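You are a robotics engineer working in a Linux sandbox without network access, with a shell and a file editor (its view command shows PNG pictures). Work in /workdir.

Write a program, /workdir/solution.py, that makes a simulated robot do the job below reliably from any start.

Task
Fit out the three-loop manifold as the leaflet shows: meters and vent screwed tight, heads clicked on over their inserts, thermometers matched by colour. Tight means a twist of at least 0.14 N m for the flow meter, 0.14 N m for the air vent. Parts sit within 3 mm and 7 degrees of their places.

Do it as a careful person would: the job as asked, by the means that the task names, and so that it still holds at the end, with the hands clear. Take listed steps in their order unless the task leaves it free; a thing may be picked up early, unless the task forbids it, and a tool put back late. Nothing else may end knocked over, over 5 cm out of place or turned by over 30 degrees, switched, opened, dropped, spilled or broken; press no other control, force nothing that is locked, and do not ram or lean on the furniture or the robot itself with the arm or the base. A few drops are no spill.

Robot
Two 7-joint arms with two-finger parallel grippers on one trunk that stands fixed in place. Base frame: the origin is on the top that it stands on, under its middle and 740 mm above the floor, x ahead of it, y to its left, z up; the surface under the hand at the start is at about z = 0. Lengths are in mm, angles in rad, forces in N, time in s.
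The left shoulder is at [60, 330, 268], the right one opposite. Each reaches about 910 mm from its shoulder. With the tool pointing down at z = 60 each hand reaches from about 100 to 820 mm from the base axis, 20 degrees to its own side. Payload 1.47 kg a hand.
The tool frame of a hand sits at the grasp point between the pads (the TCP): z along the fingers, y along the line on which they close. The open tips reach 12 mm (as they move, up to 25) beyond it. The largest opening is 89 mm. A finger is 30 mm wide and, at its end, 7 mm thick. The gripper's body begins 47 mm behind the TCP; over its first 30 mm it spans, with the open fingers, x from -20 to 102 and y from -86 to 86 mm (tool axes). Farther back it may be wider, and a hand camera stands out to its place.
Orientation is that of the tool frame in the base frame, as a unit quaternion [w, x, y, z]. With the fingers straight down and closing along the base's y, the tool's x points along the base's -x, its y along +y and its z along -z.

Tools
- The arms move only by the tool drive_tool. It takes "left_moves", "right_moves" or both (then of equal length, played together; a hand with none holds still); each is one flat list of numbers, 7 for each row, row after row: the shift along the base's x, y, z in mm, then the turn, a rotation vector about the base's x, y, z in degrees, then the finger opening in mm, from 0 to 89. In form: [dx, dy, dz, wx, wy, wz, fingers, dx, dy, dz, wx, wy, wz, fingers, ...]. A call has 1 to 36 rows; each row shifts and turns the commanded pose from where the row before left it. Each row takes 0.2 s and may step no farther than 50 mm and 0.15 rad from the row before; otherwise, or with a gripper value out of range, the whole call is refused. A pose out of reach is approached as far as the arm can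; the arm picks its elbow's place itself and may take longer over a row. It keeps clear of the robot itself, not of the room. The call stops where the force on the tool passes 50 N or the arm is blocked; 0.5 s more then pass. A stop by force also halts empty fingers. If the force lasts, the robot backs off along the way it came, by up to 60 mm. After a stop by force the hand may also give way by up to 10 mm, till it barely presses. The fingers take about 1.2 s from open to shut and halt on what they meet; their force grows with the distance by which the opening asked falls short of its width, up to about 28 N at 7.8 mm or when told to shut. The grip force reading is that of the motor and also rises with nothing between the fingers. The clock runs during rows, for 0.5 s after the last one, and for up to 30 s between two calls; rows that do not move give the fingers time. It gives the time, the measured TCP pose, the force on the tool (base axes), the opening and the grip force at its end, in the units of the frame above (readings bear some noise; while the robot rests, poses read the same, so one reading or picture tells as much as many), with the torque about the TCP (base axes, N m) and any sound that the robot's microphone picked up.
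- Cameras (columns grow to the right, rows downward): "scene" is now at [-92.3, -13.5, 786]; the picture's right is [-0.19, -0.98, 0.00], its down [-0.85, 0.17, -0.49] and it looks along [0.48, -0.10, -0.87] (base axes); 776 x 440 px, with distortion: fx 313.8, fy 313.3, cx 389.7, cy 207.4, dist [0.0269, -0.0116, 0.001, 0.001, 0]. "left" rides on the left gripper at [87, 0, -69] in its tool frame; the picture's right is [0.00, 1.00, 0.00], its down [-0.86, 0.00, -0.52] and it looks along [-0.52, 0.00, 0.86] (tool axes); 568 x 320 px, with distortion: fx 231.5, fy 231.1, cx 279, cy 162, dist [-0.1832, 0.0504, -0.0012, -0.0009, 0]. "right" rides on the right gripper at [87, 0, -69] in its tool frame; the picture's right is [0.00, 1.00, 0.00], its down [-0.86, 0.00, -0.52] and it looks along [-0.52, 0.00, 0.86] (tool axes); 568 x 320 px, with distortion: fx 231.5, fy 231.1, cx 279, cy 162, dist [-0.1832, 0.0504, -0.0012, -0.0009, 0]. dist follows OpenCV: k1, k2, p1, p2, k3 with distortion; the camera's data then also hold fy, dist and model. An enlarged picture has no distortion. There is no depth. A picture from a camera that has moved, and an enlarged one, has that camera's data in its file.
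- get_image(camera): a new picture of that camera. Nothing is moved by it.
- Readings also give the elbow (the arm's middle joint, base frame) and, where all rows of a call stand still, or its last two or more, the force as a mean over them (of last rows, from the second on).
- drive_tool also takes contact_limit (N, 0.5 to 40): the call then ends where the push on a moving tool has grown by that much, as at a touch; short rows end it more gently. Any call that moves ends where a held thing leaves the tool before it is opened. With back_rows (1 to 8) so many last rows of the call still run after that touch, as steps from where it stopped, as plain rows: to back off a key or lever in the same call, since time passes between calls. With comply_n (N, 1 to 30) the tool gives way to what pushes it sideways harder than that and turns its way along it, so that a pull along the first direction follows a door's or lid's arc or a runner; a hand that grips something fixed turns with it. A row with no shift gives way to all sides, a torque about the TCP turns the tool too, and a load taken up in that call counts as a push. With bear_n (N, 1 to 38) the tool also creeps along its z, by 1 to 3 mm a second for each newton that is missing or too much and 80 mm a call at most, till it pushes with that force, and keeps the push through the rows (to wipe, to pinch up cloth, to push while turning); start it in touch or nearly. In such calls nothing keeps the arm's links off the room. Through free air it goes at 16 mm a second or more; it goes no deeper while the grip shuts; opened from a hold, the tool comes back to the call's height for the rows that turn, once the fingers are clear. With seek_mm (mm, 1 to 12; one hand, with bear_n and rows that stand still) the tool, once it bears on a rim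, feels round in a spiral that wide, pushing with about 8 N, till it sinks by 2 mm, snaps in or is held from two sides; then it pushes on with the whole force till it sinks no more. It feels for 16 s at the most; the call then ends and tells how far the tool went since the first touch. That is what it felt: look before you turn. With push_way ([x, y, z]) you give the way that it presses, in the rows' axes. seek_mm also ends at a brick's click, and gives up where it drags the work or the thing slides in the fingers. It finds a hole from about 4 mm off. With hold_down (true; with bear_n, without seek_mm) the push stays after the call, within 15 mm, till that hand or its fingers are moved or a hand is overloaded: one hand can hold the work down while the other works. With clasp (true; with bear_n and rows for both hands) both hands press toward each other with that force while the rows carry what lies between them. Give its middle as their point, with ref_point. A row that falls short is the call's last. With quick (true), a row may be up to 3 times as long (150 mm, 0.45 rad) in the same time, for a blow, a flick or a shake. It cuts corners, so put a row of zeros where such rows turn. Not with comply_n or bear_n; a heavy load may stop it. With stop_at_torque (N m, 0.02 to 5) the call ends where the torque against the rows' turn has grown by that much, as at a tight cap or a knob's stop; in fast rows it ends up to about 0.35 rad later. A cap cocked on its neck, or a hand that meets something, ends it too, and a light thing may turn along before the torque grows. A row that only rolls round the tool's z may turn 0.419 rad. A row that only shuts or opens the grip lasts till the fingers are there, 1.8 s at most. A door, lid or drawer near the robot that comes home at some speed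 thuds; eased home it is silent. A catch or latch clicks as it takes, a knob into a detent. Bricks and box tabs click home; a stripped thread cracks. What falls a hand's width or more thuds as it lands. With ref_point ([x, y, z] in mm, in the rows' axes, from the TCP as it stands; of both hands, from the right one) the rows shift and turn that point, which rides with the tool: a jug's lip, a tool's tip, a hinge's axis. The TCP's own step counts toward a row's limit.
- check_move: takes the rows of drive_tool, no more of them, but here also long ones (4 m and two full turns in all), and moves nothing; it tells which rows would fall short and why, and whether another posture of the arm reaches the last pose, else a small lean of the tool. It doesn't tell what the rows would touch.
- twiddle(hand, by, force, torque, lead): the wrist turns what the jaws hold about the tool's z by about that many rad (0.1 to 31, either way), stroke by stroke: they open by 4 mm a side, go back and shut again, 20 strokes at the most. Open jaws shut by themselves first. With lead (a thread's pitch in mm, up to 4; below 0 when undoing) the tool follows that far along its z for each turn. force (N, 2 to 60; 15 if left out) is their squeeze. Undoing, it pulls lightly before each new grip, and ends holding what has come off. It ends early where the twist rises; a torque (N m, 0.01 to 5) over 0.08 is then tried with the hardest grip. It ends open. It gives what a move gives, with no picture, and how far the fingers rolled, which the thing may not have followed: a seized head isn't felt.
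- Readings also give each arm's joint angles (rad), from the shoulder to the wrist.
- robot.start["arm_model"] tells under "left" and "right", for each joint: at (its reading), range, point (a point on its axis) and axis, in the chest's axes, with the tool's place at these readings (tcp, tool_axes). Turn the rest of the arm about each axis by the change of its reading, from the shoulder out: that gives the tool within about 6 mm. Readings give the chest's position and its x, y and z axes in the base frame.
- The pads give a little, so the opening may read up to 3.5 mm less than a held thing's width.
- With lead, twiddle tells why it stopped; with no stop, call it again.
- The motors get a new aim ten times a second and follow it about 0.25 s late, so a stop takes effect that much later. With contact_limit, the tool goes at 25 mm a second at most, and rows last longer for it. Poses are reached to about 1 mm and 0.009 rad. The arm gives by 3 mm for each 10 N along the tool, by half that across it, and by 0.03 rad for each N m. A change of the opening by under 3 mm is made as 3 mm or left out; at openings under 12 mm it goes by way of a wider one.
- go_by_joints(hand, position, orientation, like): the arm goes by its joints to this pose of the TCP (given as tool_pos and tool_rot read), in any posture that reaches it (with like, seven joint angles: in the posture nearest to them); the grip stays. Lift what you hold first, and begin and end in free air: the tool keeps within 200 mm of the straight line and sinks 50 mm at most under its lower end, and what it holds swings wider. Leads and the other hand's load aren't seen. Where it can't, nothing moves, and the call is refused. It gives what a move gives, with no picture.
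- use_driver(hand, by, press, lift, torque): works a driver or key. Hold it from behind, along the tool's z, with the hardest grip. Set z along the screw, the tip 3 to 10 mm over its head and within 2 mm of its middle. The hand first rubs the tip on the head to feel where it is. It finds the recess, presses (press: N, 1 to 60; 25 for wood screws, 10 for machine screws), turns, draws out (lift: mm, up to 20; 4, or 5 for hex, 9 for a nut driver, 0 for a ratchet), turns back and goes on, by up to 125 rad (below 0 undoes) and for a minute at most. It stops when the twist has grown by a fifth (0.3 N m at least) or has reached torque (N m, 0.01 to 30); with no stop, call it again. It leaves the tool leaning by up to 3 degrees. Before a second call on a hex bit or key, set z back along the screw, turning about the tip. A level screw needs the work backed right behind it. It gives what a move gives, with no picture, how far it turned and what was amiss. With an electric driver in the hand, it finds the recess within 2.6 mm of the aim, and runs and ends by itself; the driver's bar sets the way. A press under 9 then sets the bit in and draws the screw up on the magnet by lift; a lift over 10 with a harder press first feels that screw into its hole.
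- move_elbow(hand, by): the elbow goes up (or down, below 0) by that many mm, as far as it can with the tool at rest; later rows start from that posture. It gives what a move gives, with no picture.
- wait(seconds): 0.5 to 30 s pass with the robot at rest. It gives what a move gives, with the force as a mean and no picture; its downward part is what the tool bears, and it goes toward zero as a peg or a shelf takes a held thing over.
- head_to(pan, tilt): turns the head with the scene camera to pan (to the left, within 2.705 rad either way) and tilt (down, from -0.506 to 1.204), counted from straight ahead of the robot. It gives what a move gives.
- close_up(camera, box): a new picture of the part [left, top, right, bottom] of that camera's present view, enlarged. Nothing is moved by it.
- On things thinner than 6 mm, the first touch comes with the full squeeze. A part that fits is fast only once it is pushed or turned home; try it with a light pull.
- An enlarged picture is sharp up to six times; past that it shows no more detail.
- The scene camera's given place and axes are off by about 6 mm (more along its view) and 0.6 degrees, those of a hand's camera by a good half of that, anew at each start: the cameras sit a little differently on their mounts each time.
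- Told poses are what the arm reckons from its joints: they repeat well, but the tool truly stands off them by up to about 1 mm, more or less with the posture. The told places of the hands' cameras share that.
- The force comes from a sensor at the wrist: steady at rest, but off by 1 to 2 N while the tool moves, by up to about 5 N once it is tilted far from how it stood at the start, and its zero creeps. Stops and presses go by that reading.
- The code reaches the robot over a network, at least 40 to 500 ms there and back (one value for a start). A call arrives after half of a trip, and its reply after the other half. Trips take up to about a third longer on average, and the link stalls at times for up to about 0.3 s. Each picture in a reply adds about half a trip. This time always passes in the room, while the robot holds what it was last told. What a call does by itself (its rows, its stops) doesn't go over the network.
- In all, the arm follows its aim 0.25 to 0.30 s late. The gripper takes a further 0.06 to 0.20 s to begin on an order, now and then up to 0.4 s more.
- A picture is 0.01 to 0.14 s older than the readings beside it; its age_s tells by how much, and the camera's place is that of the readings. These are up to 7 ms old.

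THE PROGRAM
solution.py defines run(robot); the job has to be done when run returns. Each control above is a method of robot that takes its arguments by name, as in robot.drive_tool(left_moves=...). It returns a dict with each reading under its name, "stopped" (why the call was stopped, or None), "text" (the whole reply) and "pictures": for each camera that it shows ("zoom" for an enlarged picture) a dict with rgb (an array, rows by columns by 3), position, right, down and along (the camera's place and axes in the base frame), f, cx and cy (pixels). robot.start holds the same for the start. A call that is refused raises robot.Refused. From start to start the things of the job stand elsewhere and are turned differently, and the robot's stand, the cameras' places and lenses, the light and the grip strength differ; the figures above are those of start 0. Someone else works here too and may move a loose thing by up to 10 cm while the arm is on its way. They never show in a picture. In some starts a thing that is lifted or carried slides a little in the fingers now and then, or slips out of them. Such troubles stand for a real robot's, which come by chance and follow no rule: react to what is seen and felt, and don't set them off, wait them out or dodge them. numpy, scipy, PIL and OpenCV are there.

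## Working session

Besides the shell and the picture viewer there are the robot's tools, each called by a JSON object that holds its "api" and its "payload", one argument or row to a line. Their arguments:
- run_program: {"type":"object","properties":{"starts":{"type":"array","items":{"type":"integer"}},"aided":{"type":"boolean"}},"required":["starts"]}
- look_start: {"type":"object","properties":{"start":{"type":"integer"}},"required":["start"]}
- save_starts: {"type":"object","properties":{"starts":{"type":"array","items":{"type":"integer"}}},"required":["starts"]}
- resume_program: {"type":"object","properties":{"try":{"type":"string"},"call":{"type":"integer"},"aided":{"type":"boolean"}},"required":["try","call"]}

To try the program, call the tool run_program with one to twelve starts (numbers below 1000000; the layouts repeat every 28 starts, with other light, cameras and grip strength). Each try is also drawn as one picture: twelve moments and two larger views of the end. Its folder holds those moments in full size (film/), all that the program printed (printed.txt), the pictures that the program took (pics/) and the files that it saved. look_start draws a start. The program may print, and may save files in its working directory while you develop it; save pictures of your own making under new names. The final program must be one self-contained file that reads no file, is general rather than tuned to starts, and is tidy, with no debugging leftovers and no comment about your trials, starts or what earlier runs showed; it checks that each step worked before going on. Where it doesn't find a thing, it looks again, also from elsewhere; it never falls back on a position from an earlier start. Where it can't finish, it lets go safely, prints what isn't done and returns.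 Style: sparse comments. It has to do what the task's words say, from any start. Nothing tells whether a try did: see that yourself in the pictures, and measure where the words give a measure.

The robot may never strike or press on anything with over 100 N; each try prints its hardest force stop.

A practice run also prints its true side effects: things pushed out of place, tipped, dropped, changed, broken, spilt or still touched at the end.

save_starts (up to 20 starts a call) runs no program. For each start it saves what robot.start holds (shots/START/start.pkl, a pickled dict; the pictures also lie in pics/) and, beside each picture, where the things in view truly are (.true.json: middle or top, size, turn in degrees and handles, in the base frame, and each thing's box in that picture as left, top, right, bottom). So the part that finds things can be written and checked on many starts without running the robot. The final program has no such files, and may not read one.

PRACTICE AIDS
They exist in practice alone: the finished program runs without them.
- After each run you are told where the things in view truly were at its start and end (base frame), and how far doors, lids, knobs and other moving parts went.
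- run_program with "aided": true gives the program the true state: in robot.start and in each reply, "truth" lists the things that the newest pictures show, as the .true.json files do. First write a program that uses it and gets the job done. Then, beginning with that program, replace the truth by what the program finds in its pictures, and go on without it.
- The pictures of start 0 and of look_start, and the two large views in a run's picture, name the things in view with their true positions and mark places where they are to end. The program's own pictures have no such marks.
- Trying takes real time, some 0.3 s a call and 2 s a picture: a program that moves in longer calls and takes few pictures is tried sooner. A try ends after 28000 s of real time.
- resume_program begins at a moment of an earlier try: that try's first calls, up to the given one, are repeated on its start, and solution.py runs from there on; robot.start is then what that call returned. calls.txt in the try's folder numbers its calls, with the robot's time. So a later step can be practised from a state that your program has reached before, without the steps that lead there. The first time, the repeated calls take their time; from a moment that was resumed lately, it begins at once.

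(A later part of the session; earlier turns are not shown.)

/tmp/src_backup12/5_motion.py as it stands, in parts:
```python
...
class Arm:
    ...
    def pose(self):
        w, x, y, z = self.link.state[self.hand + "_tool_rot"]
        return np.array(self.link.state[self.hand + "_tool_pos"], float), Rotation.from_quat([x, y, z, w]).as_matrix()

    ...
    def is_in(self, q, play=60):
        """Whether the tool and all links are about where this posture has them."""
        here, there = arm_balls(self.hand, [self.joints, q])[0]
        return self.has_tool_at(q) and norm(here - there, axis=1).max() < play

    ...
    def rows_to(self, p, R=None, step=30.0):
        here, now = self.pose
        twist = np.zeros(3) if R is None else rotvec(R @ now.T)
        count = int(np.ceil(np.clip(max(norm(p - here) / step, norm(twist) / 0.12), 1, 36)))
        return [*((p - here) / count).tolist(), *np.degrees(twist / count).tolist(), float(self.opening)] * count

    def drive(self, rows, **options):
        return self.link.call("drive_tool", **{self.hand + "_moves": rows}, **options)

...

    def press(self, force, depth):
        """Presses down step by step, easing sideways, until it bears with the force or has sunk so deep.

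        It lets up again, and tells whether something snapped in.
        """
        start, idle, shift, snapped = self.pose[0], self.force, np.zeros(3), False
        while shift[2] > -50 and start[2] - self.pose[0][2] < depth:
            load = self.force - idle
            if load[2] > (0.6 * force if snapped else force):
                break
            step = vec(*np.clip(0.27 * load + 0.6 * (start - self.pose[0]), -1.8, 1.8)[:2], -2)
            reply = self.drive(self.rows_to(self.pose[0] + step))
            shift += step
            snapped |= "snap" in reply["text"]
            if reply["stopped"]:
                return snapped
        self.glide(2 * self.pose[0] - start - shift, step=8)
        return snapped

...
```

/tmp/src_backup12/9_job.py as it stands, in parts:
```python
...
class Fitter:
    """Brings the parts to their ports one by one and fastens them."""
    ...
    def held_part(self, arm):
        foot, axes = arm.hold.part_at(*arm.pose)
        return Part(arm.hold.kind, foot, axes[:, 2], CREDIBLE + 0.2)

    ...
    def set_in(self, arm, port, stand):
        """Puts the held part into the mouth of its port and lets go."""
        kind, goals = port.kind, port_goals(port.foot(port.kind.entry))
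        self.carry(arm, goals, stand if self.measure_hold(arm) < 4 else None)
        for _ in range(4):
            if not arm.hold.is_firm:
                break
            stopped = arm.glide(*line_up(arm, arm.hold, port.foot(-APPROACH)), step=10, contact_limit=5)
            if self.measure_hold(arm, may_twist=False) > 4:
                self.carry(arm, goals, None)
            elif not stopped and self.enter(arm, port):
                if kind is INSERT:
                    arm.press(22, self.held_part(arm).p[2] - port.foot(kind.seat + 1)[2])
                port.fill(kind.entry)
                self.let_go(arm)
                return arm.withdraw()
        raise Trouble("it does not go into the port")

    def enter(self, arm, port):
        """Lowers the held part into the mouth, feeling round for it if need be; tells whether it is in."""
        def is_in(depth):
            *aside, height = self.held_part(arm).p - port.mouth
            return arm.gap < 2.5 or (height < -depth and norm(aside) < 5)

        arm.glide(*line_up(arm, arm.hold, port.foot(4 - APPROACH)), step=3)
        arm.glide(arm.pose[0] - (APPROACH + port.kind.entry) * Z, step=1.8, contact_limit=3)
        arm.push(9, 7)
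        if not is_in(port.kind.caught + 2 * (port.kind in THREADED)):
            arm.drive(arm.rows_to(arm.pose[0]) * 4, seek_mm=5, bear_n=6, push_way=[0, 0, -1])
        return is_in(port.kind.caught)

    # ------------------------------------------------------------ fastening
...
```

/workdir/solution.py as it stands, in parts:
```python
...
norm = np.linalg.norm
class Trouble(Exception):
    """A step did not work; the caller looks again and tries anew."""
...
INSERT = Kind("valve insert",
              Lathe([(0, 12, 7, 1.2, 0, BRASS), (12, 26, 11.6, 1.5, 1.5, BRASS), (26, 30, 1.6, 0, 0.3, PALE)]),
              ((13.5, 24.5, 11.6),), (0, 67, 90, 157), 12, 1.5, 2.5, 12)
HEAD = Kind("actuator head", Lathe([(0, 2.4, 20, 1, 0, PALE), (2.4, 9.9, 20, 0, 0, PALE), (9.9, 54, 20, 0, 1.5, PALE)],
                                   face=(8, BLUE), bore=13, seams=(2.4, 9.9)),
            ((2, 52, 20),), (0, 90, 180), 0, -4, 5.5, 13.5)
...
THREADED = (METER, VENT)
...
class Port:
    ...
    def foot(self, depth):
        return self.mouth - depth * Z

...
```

View /tmp/m.png

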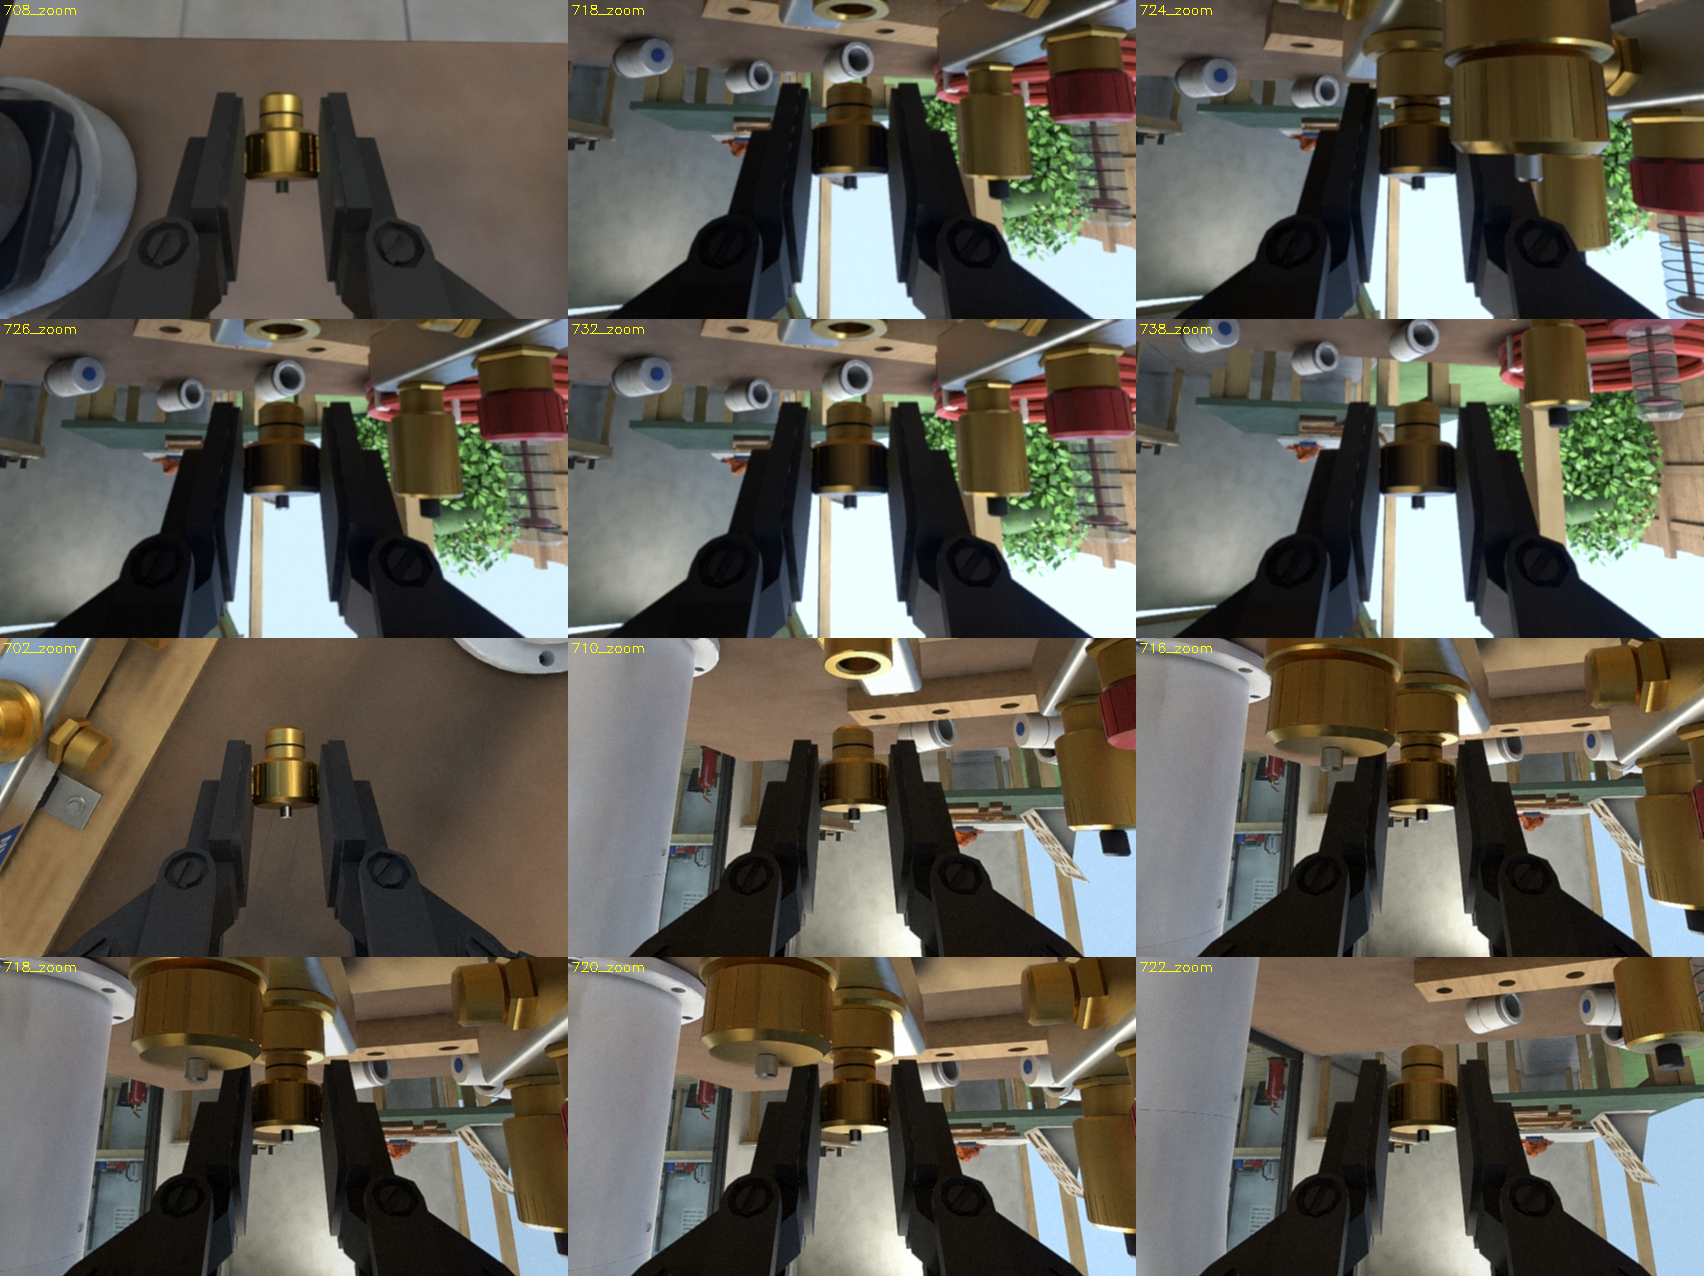

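```bash
cd /workdir; cat > /tmp/probe_seek2.py <<'EOF'
import numpy as np
def run(robot):
    s = robot.start; h = 'left'
    p0 = np.array(s[h + '_tool_pos'])
    def show(tag):
        r = robot.get_image(camera=h)
        T = sorted([t for t in r.get('truth', []) if t['name'] == 'valve insert'], key=lambda t: np.linalg.norm(np.array(t['centre']) - p0))[:1]
        print(tag, [(t['centre'], t['tilt']) for t in T])
    show('before')
    r = robot.drive_tool(**{h + '_moves': [0, 0, 0, 0, 0, 0, 0] * 4}, seek_mm=SEEK, bear_n=6, push_way=[0, 0, -1])
    print('moved', (np.array(r[h + '_tool_pos']) - p0).round(1), r[h + '_ft_force'], round(r['t'] - s['t'], 1), r['stopped'])
    show('sought')
EOF
(echo "SEEK=5"; cat /tmp/probe_seek2.py) > solution.py
```

```text
(no output)
```

{"api": "resume_program", "payload": {
  "try": "052_start617",
  "call": 521,
  "aided": true
}}

```text
start 617: the program ran to its end; ended at 1292 s after 3 calls; force stops 0; side effects: ufh insert2 is still touched; picture: runs/057_start617/film.png
truly, at the start (base frame, mm): valve insert middle [322.0, 417.0, 15.0], turned -115.0 degrees; valve insert middle [348.0, 350.0, 15.0], turned -177.0 degrees; blue thermometer middle [295.0, 559.0, 21.0], turned -48.0 degrees; red thermometer middle [362.0, 519.0, 22.0], turned -94.0 degrees; actuator head middle [386.0, -299.0, 27.0], turned -114.0 degrees; flow meter middle [212.0, -92.0, 17.0], turned -66.0 degrees; actuator head middle [290.0, -271.0, 27.0], turned -95.0 degrees; flow meter middle [278.0, -155.0, 14.0], turned -100.0 degrees; actuator head middle [182.0, -282.0, 20.0], turned 31.0 degrees; flow meter middle [339.0, -111.0, 14.0], turned -64.0 degrees; air vent middle [427.0, -100.0, 16.0], turned -154.0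 degrees; manifold leaflet middle [596.0, 178.0, 133.0], turned -75.0 degrees; valve holder middle [330.0, 491.0, 12.0], turned -94.0 degrees; meter holder middle [310.0, -195.0, 12.0], turned -90.0 degrees; staple carton middle [570.0, 600.0, 35.0], turned -78.0 degrees
truly, at the end (base frame, mm): valve insert middle [244.0, 170.0, 80.0], turned -88.0 degrees; valve insert middle [322.0, 417.0, 15.0], turned -115.0 degrees; valve insert middle [244.0, 105.0, 87.0], turned 101.0 degrees; actuator head middle [386.0, -299.0, 27.0], turned -114.0 degrees; flow meter middle [336.0, 105.0, 115.0], turned -29.0 degrees; actuator head middle [290.0, -271.0, 27.0], turned -95.0 degrees; flow meter middle [336.0, 40.0, 115.0], turned -128.0 degrees; actuator head middle [182.0, -282.0, 20.0], turned 31.0 degrees; flow meter middle [336.0, 170.0, 115.0], turned 33.0 degrees; air vent middle [336.0, -23.0, 114.0], turned -27.0 degrees; meter holder middle [310.0, -195.0, 12.0], turned -90.0 degrees; manifold leaflet middle [596.0, 178.0, 133.0], turned -75.0 degrees; valve holder middle [330.0, 491.0, 12.0], turned -94.0 degrees
before [([248.0, 103.0, 92.0], 1)]
moved [-4.6  2.6 -5.5] [0.4, 0.0, 0.8] 12.7 stopped in row 4 (left hand): it sank and bears again, or is held from two sides; the commanded pose is now the measured one
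sought [([244.0, 105.0, 87.0], 1)]
```

```bash
cd /workdir && (echo "SEEK=7"; cat /tmp/probe_seek2.py) > solution.py
```

```text
(no output)
```

{"api": "resume_program", "payload": {
  "try": "052_start617",
  "call": 521,
  "aided": true
}}

```text
start 617: the program ran to its end; ended at 1294 s after 3 calls; force stops 0; side effects: ufh insert2 is still touched; picture: runs/058_start617/film.png
truly, at the start (base frame, mm): valve insert middle [322.0, 417.0, 15.0], turned -115.0 degrees; valve insert middle [348.0, 350.0, 15.0], turned -177.0 degrees; blue thermometer middle [295.0, 559.0, 21.0], turned -48.0 degrees; red thermometer middle [362.0, 519.0, 22.0], turned -94.0 degrees; actuator head middle [386.0, -299.0, 27.0], turned -114.0 degrees; flow meter middle [212.0, -92.0, 17.0], turned -66.0 degrees; actuator head middle [290.0, -271.0, 27.0], turned -95.0 degrees; flow meter middle [278.0, -155.0, 14.0], turned -100.0 degrees; actuator head middle [182.0, -282.0, 20.0], turned 31.0 degrees; flow meter middle [339.0, -111.0, 14.0], turned -64.0 degrees; air vent middle [427.0, -100.0, 16.0], turned -154.0 degrees; manifold leaflet middle [596.0, 178.0, 133.0], turned -75.0 degrees; valve holder middle [330.0, 491.0, 12.0], turned -94.0 degrees; meter holder middle [310.0, -195.0, 12.0], turned -90.0 degrees; staple carton middle [570.0, 600.0, 35.0], turned -78.0 degrees
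truly, at the end (base frame, mm): valve insert middle [244.0, 170.0, 80.0], turned -88.0 degrees; valve insert middle [322.0, 417.0, 15.0], turned -115.0 degrees; valve insert middle [244.0, 105.0, 86.0], turned 101.0 degrees; actuator head middle [386.0, -299.0, 27.0], turned -114.0 degrees; flow meter middle [336.0, 105.0, 115.0], turned -29.0 degrees; actuator head middle [290.0, -271.0, 27.0], turned -95.0 degrees; flow meter middle [336.0, 40.0, 115.0], turned -128.0 degrees; actuator head middle [182.0, -282.0, 20.0], turned 31.0 degrees; flow meter middle [336.0, 170.0, 115.0], turned 33.0 degrees; air vent middle [336.0, -23.0, 114.0], turned -27.0 degrees; meter holder middle [310.0, -195.0, 12.0], turned -90.0 degrees; manifold leaflet middle [596.0, 178.0, 133.0], turned -75.0 degrees; valve holder middle [330.0, 491.0, 12.0], turned -94.0 degrees
before [([248.0, 103.0, 92.0], 1)]
moved [-4.8  2.9 -6. ] [0.1, 0.9, 0.4] 14.8 stopped in row 4 (left hand): it sank and bears again, or is held from two sides; the commanded pose is now the measured one
sought [([244.0, 105.0, 86.0], 1)]
```

```bash
cd /workdir && cp /tmp/final_v4.py solution.py
```

```text
(no output)
```

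```bash
cd /workdir && python3 - <<'EOF'
p='src/9_job.py'; s=open(p).read()
def rep(a,b,n=1):
    global s
    assert s.count(a)==n,(a,s.count(a)); s=s.replace(a,b)
rep('''                if kind is INSERT:
                    arm.press(22, self.held_part(arm).p[2] - port.foot(kind.seat + 1)[2])
''','''                if kind is INSERT and not self.press_in(arm, port):
                    arm.feel_round()
                    self.press_in(arm, port)
''')
rep('''        def is_in(depth):
            *aside, height = self.held_part(arm).p - port.mouth
            return arm.gap < 2.5 or (height < -depth and norm(aside) < 5)
''','''        def is_in(depth):
            *aside, height = self.held_part(arm).p - port.mouth
            is_beside = port.kind in THREADED and norm(aside) > 5
            return arm.gap < 2.5 or (height < -depth and not is_beside)
''')
rep('''            arm.drive(arm.rows_to(arm.pose[0]) * 4, seek_mm=5, bear_n=6, push_way=[0, 0, -1])
        return is_in(port.kind.caught)
''','''            arm.feel_round()
        return is_in(port.kind.caught)

    def press_in(self, arm, port):
        """Presses the held part deeper into its port; tells whether it sank, as it does not on the rim."""
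        height = self.held_part(arm).p[2]
        arm.press(22, height - port.foot(port.kind.seat + 1)[2])
        return self.held_part(arm).p[2] < height - 1
''')
open(p,'w').write(s)
p='src/5_motion.py'; s=open(p).read()
rep('''    def press(self, force, depth):
''','''    def feel_round(self):
        """Bears down lightly and feels round for a hole."""
        self.drive(self.rows_to(self.pose[0]) * 4, seek_mm=5, bear_n=6, push_way=[0, 0, -1])

    def press(self, force, depth):
''')
open(p,'w').write(s)
open('/tmp/h_ins.py','w').write(open('dev/harness.py').read()+'''
_cp = Fitter.complete
def _cp1(self, port):
    if port.kind is HEAD: raise Trouble('enough')
    if port.kind is INSERT: _cp(self, port)
Fitter.complete = _cp1
_pi = Fitter.press_in
Fitter.press_in = lambda s, a, p: _pi(s, a, p) and False
''')
EOF
python3 dev/build.py 9 && cp solution.py /tmp/final_v5.py && diff /tmp/final_v4.py /tmp/final_v5.py; awk 'length>120' /tmp/final_v5.py | wc -l; python3 dev/build.py 9 /tmp/h_ins.py
```

```text
962a963,966
>     def feel_round(self):
>         """Bears down lightly and feels round for a hole."""
>         self.drive(self.rows_to(self.pose[0]) * 4, seek_mm=5, bear_n=6, push_way=[0, 0, -1])
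> 
2236,2237c2240,2242
<                 if kind is INSERT:
<                     arm.press(22, self.held_part(arm).p[2] - port.foot(kind.seat + 1)[2])
---
>                 if kind is INSERT and not self.press_in(arm, port):
>                     arm.feel_round()
>                     self.press_in(arm, port)
2247c2252,2253
<             return arm.gap < 2.5 or (height < -depth and norm(aside) < 5)
---
>             is_beside = port.kind in THREADED and norm(aside) > 5
>             return arm.gap < 2.5 or (height < -depth and not is_beside)
2253c2259
<             arm.drive(arm.rows_to(arm.pose[0]) * 4, seek_mm=5, bear_n=6, push_way=[0, 0, -1])
---
>             arm.feel_round()
2254a2261,2266
> 
>     def press_in(self, arm, port):
>         """Presses the held part deeper into its port; tells whether it sank, as it does not on the rim."""
>         height = self.held_part(arm).p[2]
>         arm.press(22, height - port.foot(port.kind.seat + 1)[2])
>         return self.held_part(arm).p[2] < height - 1
0
```

{"api": "run_program", "payload": {
  "starts": [617,602,616,607,611],
  "aided": true
}}

```text
start 617: the program ran to its end; ended at 465 s after 292 calls; force stops 0; side effects: none; picture: runs/059_start617/film.png
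truly, at the start (base frame, mm): valve insert middle [322.0, 417.0, 15.0], turned -115.0 degrees; valve insert middle [348.0, 350.0, 15.0], turned -177.0 degrees; blue thermometer middle [295.0, 559.0, 21.0], turned -48.0 degrees; red thermometer middle [362.0, 519.0, 22.0], turned -94.0 degrees; actuator head middle [386.0, -299.0, 27.0], turned -114.0 degrees; flow meter middle [212.0, -92.0, 17.0], turned -66.0 degrees; actuator head middle [290.0, -271.0, 27.0], turned -95.0 degrees; flow meter middle [278.0, -155.0, 14.0], turned -100.0 degrees; actuator head middle [182.0, -282.0, 20.0], turned 31.0 degrees; flow meter middle [339.0, -111.0, 14.0], turned -64.0 degrees; air vent middle [427.0, -100.0, 16.0], turned -154.0 degrees; manifold leaflet middle [596.0, 178.0, 133.0], turned -75.0 degrees; valve holder middle [330.0, 491.0, 12.0], turned -94.0 degrees; meter holder middle [310.0, -195.0, 12.0], turned -90.0 degrees; staple carton middle [570.0, 600.0, 35.0], turned -78.0 degrees
truly, at the end (base frame, mm): valve insert middle [244.0, 170.0, 80.0], turned -135.0 degrees; valve insert middle [244.0, 40.0, 80.0], turned 154.0 degrees; valve insert middle [244.0, 105.0, 80.0], turned -32.0 degrees; blue thermometer middle [295.0, 559.0, 21.0], turned -48.0 degrees; red thermometer middle [362.0, 519.0, 22.0], turned -94.0 degrees; actuator head middle [386.0, -299.0, 27.0], turned -114.0 degrees; flow meter middle [212.0, -92.0, 17.0], turned -66.0 degrees; actuator head middle [290.0, -271.0, 27.0], turned -95.0 degrees; flow meter middle [278.0, -155.0, 14.0], turned -100.0 degrees; actuator head middle [182.0, -282.0, 20.0], turned 31.0 degrees; flow meter middle [339.0, -111.0, 14.0], turned -64.0 degrees; air vent middle [427.0, -100.0, 16.0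], turned -154.0 degrees
Stopped: enough
Not done: flow meter, flow meter, flow meter, air vent, actuator head, actuator head, actuator head, red thermometer, blue thermometer
sim 464 real 503 cpu 25

start 602: the program ran to its end; ended at 658 s after 351 calls; force stops 0; side effects: none; picture: runs/059_start602/film.png
truly, at the start (base frame, mm): valve insert middle [211.0, 68.0, 15.0], turned 79.0 degrees; valve insert middle [269.0, 74.0, 15.0], turned -157.0 degrees; valve insert middle [361.0, 89.0, 15.0], turned 176.0 degrees; blue thermometer middle [262.0, 231.0, 22.0], turned -91.0 degrees; red thermometer middle [427.0, 195.0, 20.0], turned -87.0 degrees; actuator head middle [331.0, -601.0, 20.0], turned -104.0 degrees; flow meter middle [144.0, -535.0, 14.0], turned 137.0 degrees; actuator head middle [223.0, -727.0, 20.0], turned -128.0 degrees; flow meter middle [266.0, -439.0, 45.0], turned -100.0 degrees; actuator head middle [104.0, -636.0, 20.0], turned 48.0 degrees; flow meter middle [310.0, -494.0, 14.0], turned -108.0 degrees; air vent middle [354.0, -406.0, 16.0], turned -124.0 degrees; manifold leaflet middle [564.0, -73.0, 133.0], turned -90.0 degrees; valve holder middle [311.0, 200.0, 12.0], turned -91.0 degrees
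truly, at the end (base frame, mm): valve insert middle [244.0, -260.0, 80.0], turned -12.0 degrees; valve insert middle [244.0, -195.0, 80.0], turned -80.0 degrees; valve insert middle [244.0, -130.0, 80.0], turned -130.0 degrees; blue thermometer middle [262.0, 231.0, 22.0], turned -91.0 degrees; red thermometer middle [427.0, 195.0, 20.0], turned -87.0 degrees; actuator head middle [331.0, -601.0, 20.0], turned -104.0 degrees; flow meter middle [144.0, -535.0, 14.0], turned 137.0 degrees; actuator head middle [223.0, -727.0, 20.0], turned -128.0 degrees; flow meter middle [266.0, -439.0, 45.0], turned -100.0 degrees; actuator head middle [104.0, -636.0, 20.0], turned 48.0 degrees; flow meter middle [310.0, -494.0, 14.0], turned -108.0 degrees; air vent middle [354.0, -406.0, 16.0], turned -124.0 degrees
Stopped: enough
Not done: flow meter, flow meter, flow meter, air vent, actuator head, actuator head, actuator head, red thermometer, blue thermometer
sim 657 real 675 cpu 40

start 616: the program ran to its end; ended at 688 s after 388 calls; force stops 0; side effects: none; picture: runs/059_start616/film.png
truly, at the start (base frame, mm): valve insert middle [181.0, 126.0, 15.0], turned 15.0 degrees; valve insert middle [241.0, 62.0, 15.0], turned -57.0 degrees; valve insert middle [320.0, 108.0, 15.0], turned 39.0 degrees; blue thermometer middle [122.0, 124.0, 18.0], turned -131.0 degrees; red thermometer middle [370.0, 260.0, 22.0], turned -77.0 degrees; actuator head middle [407.0, -716.0, 20.0], turned -52.0 degrees; flow meter middle [131.0, -534.0, 14.0], turned 174.0 degrees; actuator head middle [245.0, -581.0, 20.0], turned -147.0 degrees; flow meter middle [250.0, -444.0, 14.0], turned 73.0 degrees; actuator head middle [371.0, -602.0, 20.0],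 turned 159.0 degrees; flow meter middle [326.0, -492.0, 45.0], turned -88.0 degrees; air vent middle [401.0, -533.0, 16.0], turned -87.0 degrees; manifold leaflet middle [593.0, -79.0, 133.0], turned -91.0 degrees; meter holder middle [298.0, -493.0, 12.0], turned -88.0 degrees; valve holder middle [347.0, 224.0, 12.0], turned -77.0 degrees
truly, at the end (base frame, mm): valve insert middle [244.0, -259.0, 80.0], turned -106.0 degrees; valve insert middle [244.0, -195.0, 80.0], turned -32.0 degrees; valve insert middle [244.0, -130.0, 80.0], turned -24.0 degrees; blue thermometer middle [122.0, 124.0, 18.0], turned -131.0 degrees; red thermometer middle [370.0, 260.0, 22.0], turned -77.0 degrees; actuator head middle [407.0, -716.0, 20.0], turned -52.0 degrees; flow meter middle [131.0, -534.0, 14.0], turned 174.0 degrees; actuator head middle [245.0, -581.0, 20.0], turned -147.0 degrees; flow meter middle [250.0, -444.0, 14.0], turned 73.0 degrees; actuator head middle [371.0, -602.0, 20.0], turned 159.0 degrees; flow meter middle [326.0, -492.0, 45.0], turned -88.0 degrees; air vent middle [401.0, -533.0, 16.0], turned -87.0 degrees
valve insert: the fingers shut to 0 mm, not on the part as planned
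Stopped: enough
Not done: flow meter, flow meter, flow meter, air vent, actuator head, actuator head, actuator head, red thermometer, blue thermometer
sim 688 real 696 cpu 26

start 607: the program ran to its end; ended at 609 s after 392 calls; force stops 0; side effects: none; picture: runs/059_start607/film.png
truly, at the start (base frame, mm): valve insert middle [199.0, 14.0, 15.0], turned 116.0 degrees; valve insert middle [222.0, 64.0, 15.0], turned -151.0 degrees; valve insert middle [237.0, -117.0, 27.0], turned -176.0 degrees; blue thermometer middle [127.0, 185.0, 22.0], turned -81.0 degrees; red thermometer middle [342.0, 181.0, 18.0], turned 164.0 degrees; actuator head middle [257.0, -707.0, 20.0], turned -66.0 degrees; flow meter middle [75.0, -522.0, 14.0], turned 120.0 degrees; actuator head middle [358.0, -622.0, 27.0], turned -67.0 degrees; flow meter middle [220.0, -484.0, 14.0], turned -138.0 degrees; actuator head middle [55.0, -619.0, 20.0], turned 97.0 degrees; flow meter middle [284.0, -595.0, 14.0], turned -81.0 degrees; air vent middle [333.0, -498.0, 16.0], turned -170.0 degrees; manifold leaflet middle [505.0, -143.0, 133.0], turned -94.0 degrees; staple carton middle [520.0, 250.0, 35.0], turned -78.0 degrees; meter holder middle [260.0, -545.0, 12.0], turned -90.0 degrees
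truly, at the end (base frame, mm): valve insert middle [194.0, -310.0, 80.0], turned 56.0 degrees; valve insert middle [194.0, -180.0, 80.0], turned 168.0 degrees; valve insert middle [194.0, -245.0, 80.0], turned 36.0 degrees; blue thermometer middle [127.0, 185.0, 22.0], turned -81.0 degrees; red thermometer middle [342.0, 181.0, 18.0], turned 164.0 degrees; actuator head middle [257.0, -707.0, 20.0], turned -66.0 degrees; flow meter middle [75.0, -522.0, 14.0], turned 120.0 degrees; actuator head middle [358.0, -622.0, 27.0], turned -67.0 degrees; flow meter middle [220.0, -484.0, 14.0], turned -138.0 degrees; actuator head middle [55.0, -619.0, 20.0], turned 97.0 degrees; flow meter middle [284.0, -595.0, 14.0], turned -81.0 degrees; air vent middle [333.0, -498.0, 16.0], turned -170.0 degrees; meter holder middle [260.0, -545.0, 12.0], turned -90.0 degrees
valve insert: the fingers shut to 0 mm, not on the part as planned
Stopped: enough
Not done: flow meter, flow meter, flow meter, air vent, actuator head, actuator head, actuator head, red thermometer, blue thermometer
sim 609 real 614 cpu 38

start 611: the program ran to its end; ended at 478 s after 297 calls; force stops 0; side effects: none; picture: runs/059_start611/film.png
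truly, at the start (base frame, mm): valve insert middle [259.0, 413.0, 15.0], turned -17.0 degrees; valve insert middle [304.0, 428.0, 15.0], turned 89.0 degrees; valve insert middle [404.0, 503.0, 15.0], turned 66.0 degrees; blue thermometer middle [263.0, 590.0, 20.0], turned -3.0 degrees; red thermometer middle [385.0, 632.0, 18.0], turned -92.0 degrees; actuator head middle [322.0, -262.0, 27.0], turned -96.0 degrees; flow meter middle [140.0, -237.0, 14.0], turned -168.0 degrees; actuator head middle [341.0, -356.0, 20.0], turned 23.0 degrees; flow meter middle [239.0, -189.0, 14.0], turned 82.0 degrees; actuator head middle [248.0, -362.0, 20.0], turned -109.0 degrees; flow meter middle [314.0, -99.0, 14.0], turned 85.0 degrees; air vent middle [382.0, -88.0, 29.0], turned 125.0 degrees; manifold leaflet middle [606.0, 173.0, 133.0], turned -81.0 degrees; valve holder middle [290.0, 500.0, 12.0], turned -90.0 degrees; meter holder middle [280.0, -147.0, 12.0], turned -86.0 degrees; staple carton middle [570.0, 600.0, 35.0], turned -78.0 degrees
truly, at the end (base frame, mm): valve insert middle [244.0, 105.0, 80.0], turned 162.0 degrees; valve insert middle [244.0, 40.0, 80.0], turned 37.0 degrees; valve insert middle [244.0, 170.0, 80.0], turned 20.0 degrees; blue thermometer middle [263.0, 590.0, 20.0], turned -3.0 degrees; red thermometer middle [385.0, 632.0, 18.0], turned -92.0 degrees; actuator head middle [322.0, -262.0, 27.0], turned -96.0 degrees; flow meter middle [140.0, -237.0, 14.0], turned -168.0 degrees; actuator head middle [341.0, -356.0, 20.0], turned 23.0 degrees; flow meter middle [239.0, -189.0, 14.0], turned 82.0 degrees; actuator head middle [248.0, -362.0, 20.0], turned -109.0 degrees; flow meter middle [314.0, -99.0, 14.0], turned 85.0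 degrees; air vent middle [382.0, -88.0, 29.0], turned 125.0 degrees
Stopped: enough
Not done: flow meter, flow meter, flow meter, air vent, actuator head, actuator head, actuator head, red thermometer, blue thermometer
sim 478 real 514 cpu 24
```

```bash
cd /workdir && cp /tmp/final_v4.py solution.py; R=$(ls runs | tail -1 | cut -c1-3); echo $R; for f in runs/${R}_*/log.txt; do echo $f; grep -h "PRESS . 22\|seek_mm\|= feel\|!!" $f | sed -e 's/\[0.0, 0.0, 0.0, 0.0, 0.0, 0.0\] {.*}//' -e 's/Fz \[[^]]*\]//' -e 's/the .* tool went since the first touch/went/' | cut -c14-130; done
```

```text
059
runs/059_start602/log.txt
RESS r 22 11.4   lat 3.0 drift 1.1 sunk 8.9 gap 22.3
   drive r  -> [237.6, -108.2, 97.6] gap 22.3 F [-2.3, 1.8, 2.4] ['went: [-0.1, -0.3, -1.1]']
RESS r 22 1.6   lat 3.3 drift 0.4 sunk 2.0 gap 22.3
 = feel -0.3
RESS l 22 7.0   lat 5.4 drift 0.8 sunk 4.1 gap 22.7
   drive l  -> [243.6, -194.8, 102.0] gap 22.3 F [0.1, 5.1, 10.3] ['went: [-0.8, 0.6, -0.1]']
RESS l 22 2.7   lat 3.8 drift 0.1 sunk -0.0 gap 22.3
 = feel 2.3
 = feel -0.2
RESS r 22 11.0   lat 3.4 drift 0.4 sunk 9.7 gap 22.3
   drive r  -> [247.3, -259.5, 102.9] gap 22.3 F [2.2, -1.4, 2.8] ['went: [-0.1, 0.3, 0.1]']
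RESS r 22 1.6   lat 5.5 drift 0.1 sunk 0.1 gap 22.3
 = feel -0.0
runs/059_start607/log.txt
 travel left the left arm has no free way from [0.939, 0.086, 0.197, 1.744, -0.052, 1.157, 0.234] to [1.216, 0.373, 0
RESS r 22 9.8   lat 6.9 drift 0.9 sunk 6.0 gap 22.4
   drive r  -> [196.9, -177.7, 103.1] gap 22.4 F [-1.4, 0.6, 1.1] ['went: [0.5, -0.6, -0.1]', 'stopped in row 4 (righ
RESS r 22 3.7   lat 5.0 drift 0.1 sunk 0.1 gap 22.4
 = feel 3.4
 = feel 0.1
! take the fingers shut to 0 mm, not on the part as planned
! fetch the fingers shut to 0 mm, not on the part as planned
RESS r 22 5.7   lat 4.6 drift 0.4 sunk 5.5 gap 22.8
   drive r  -> [191.0, -246.3, 104.9] gap 22.8 F [-0.3, -0.4, 1.0] ['went: [-0.2, 0.4, 0.0]', 'stopped in row 4 (righ
RESS r 22 0.4   lat 6.2 drift 0.3 sunk 0.1 gap 22.8
 = feel -0.0
RESS r 22 10.9   lat 2.5 drift 0.5 sunk 2.1 gap 22.4
   drive r  -> [215.1, -309.8, 96.3] gap 22.4 F [-2.5, -0.9, 1.7] ['went: [0.1, 0.0, -0.1]', 'stopped in row 4 (right
RESS r 22 8.8   lat 1.2 drift 0.4 sunk 0.4 gap 22.4
 = feel 6.9
 = feel -0.2
runs/059_start611/log.txt
RESS l 22 6.9   lat 5.1 drift 0.4 sunk 3.6 gap 22.8
   drive l  -> [244.7, 169.5, 102.4] gap 22.8 F [0.3, 0.4, 0.7] ['went: [0.1, 0.1, 0.1]', 'stopped in row 4 (left han
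RESS l 22 3.3   lat 5.4 drift 0.2 sunk -0.0 gap 22.8
 = feel 2.5
 = feel -0.2
RESS l 22 9.3   lat 3.9 drift 0.4 sunk 6.7 gap 22.8
   drive l  -> [242.7, 101.2, 102.3] gap 22.8 F [-0.8, -0.3, 5.4] ['went: [-0.1, 0.4, 0.1]']
RESS l 22 2.7   lat 5.2 drift 0.1 sunk 0.1 gap 22.8
 = feel 1.9
 = feel -0.3
RESS l 22 6.6   lat 4.8 drift 0.4 sunk 3.6 gap 22.8
   drive l  -> [236.4, 35.7, 102.1] gap 22.8 F [10.3, 3.7, 5.0] ['went: [0.0, 0.4, -0.1]']
RESS l 22 2.9   lat 5.2 drift 0.2 sunk 0.1 gap 22.8
 = feel 2.4
 = feel -0.2
runs/059_start616/log.txt
RESS r 22 11.0   lat 6.4 drift 1.5 sunk 6.4 gap 22.8
   drive r  -> [244.5, -129.8, 102.9] gap 22.8 F [-2.7, 6.7, -2.4] ['went: [-0.5, -0.3, -0.4]']
RESS r 22 4.2   lat 6.9 drift 0.1 sunk -0.0 gap 22.8
 = feel 5.9
 = feel 2.6
 = feel -0.3
! take the fingers shut to 0 mm, not on the part as planned
! fetch the fingers shut to 0 mm, not on the part as planned
RESS l 22 7.9   lat 4.6 drift 0.4 sunk 4.9 gap 22.8
   drive l  -> [243.8, -194.0, 101.7] gap 22.8 F [0.0, -0.4, 1.0] ['went: [-0.2, 0.7, 0.0]', 'stopped in row 4 (left 
RESS l 22 3.0   lat 5.4 drift 0.3 sunk -0.1 gap 22.8
 = feel 2.0
 = feel -0.5
RESS l 22 4.6   lat 3.8 drift 0.7 sunk 0.3 gap 22.8
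   drive l  -> [265.4, -253.6, 94.5] gap 22.8 F [4.8, -10.6, 4.3] ['went: [0.9, 0.3, -0.9]']
RESS l 22 3.4   lat 4.1 drift 0.4 sunk 0.4 gap 22.8
 = feel 3.4
 = feel -0.7
runs/059_start617/log.txt
RESS l 22 10.1   lat 4.3 drift 0.8 sunk 6.8 gap 22.9
   drive l  -> [247.8, 168.1, 102.9] gap 22.9 F [0.6, 0.2, 0.3] ['went: [0.2, 0.1, 0.0]', 'stopped in row 4 (left han
RESS l 22 3.4   lat 5.0 drift 0.1 sunk -0.0 gap 22.9
 = feel 3.4
 = feel 0.1
RESS l 22 6.5   lat 4.0 drift 0.2 sunk 4.6 gap 22.9
   drive l  -> [241.0, 100.8, 103.8] gap 22.9 F [-7.9, 1.1, 8.2] ['went: [0.5, 0.1, -0.7]']
RESS l 22 1.3   lat 4.6 drift 0.4 sunk 0.7 gap 22.9
 = feel 0.5
RESS l 22 10.1   lat 5.1 drift 0.6 sunk 6.9 gap 22.9
   drive l  -> [235.1, 39.8, 102.7] gap 22.9 F [0.3, -1.4, 5.1] ['went: [-0.6, 0.4, 0.0]']
RESS l 22 3.3   lat 5.7 drift 0.2 sunk 0.1 gap 22.9
 = feel 3.1
 = feel 0.1
```

```bash
cd /workdir && cp -r src /tmp/src_backup13 && cp /tmp/final_v5.py solution.py && diff /tmp/final_v4.py /tmp/final_v5.py; wc solution.py; python3 -c "import ast;ast.parse(open('solution.py').read())"
```

```text
962a963,966
>     def feel_round(self):
>         """Bears down lightly and feels round for a hole."""
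>         self.drive(self.rows_to(self.pose[0]) * 4, seek_mm=5, bear_n=6, push_way=[0, 0, -1])
> 
2236,2237c2240,2242
<                 if kind is INSERT:
<                     arm.press(22, self.held_part(arm).p[2] - port.foot(kind.seat + 1)[2])
---
>                 if kind is INSERT and not self.press_in(arm, port):
>                     arm.feel_round()
>                     self.press_in(arm, port)
2247c2252,2253
<             return arm.gap < 2.5 or (height < -depth and norm(aside) < 5)
---
>             is_beside = port.kind in THREADED and norm(aside) > 5
>             return arm.gap < 2.5 or (height < -depth and not is_beside)
2253c2259
<             arm.drive(arm.rows_to(arm.pose[0]) * 4, seek_mm=5, bear_n=6, push_way=[0, 0, -1])
---
>             arm.feel_round()
2254a2261,2266
> 
>     def press_in(self, arm, port):
>         """Presses the held part deeper into its port; tells whether it sank, as it does not on the rim."""
>         height = self.held_part(arm).p[2]
>         arm.press(22, height - port.foot(port.kind.seat + 1)[2])
>         return self.held_part(arm).p[2] < height - 1
  2350  14920 115318 solution.py
```

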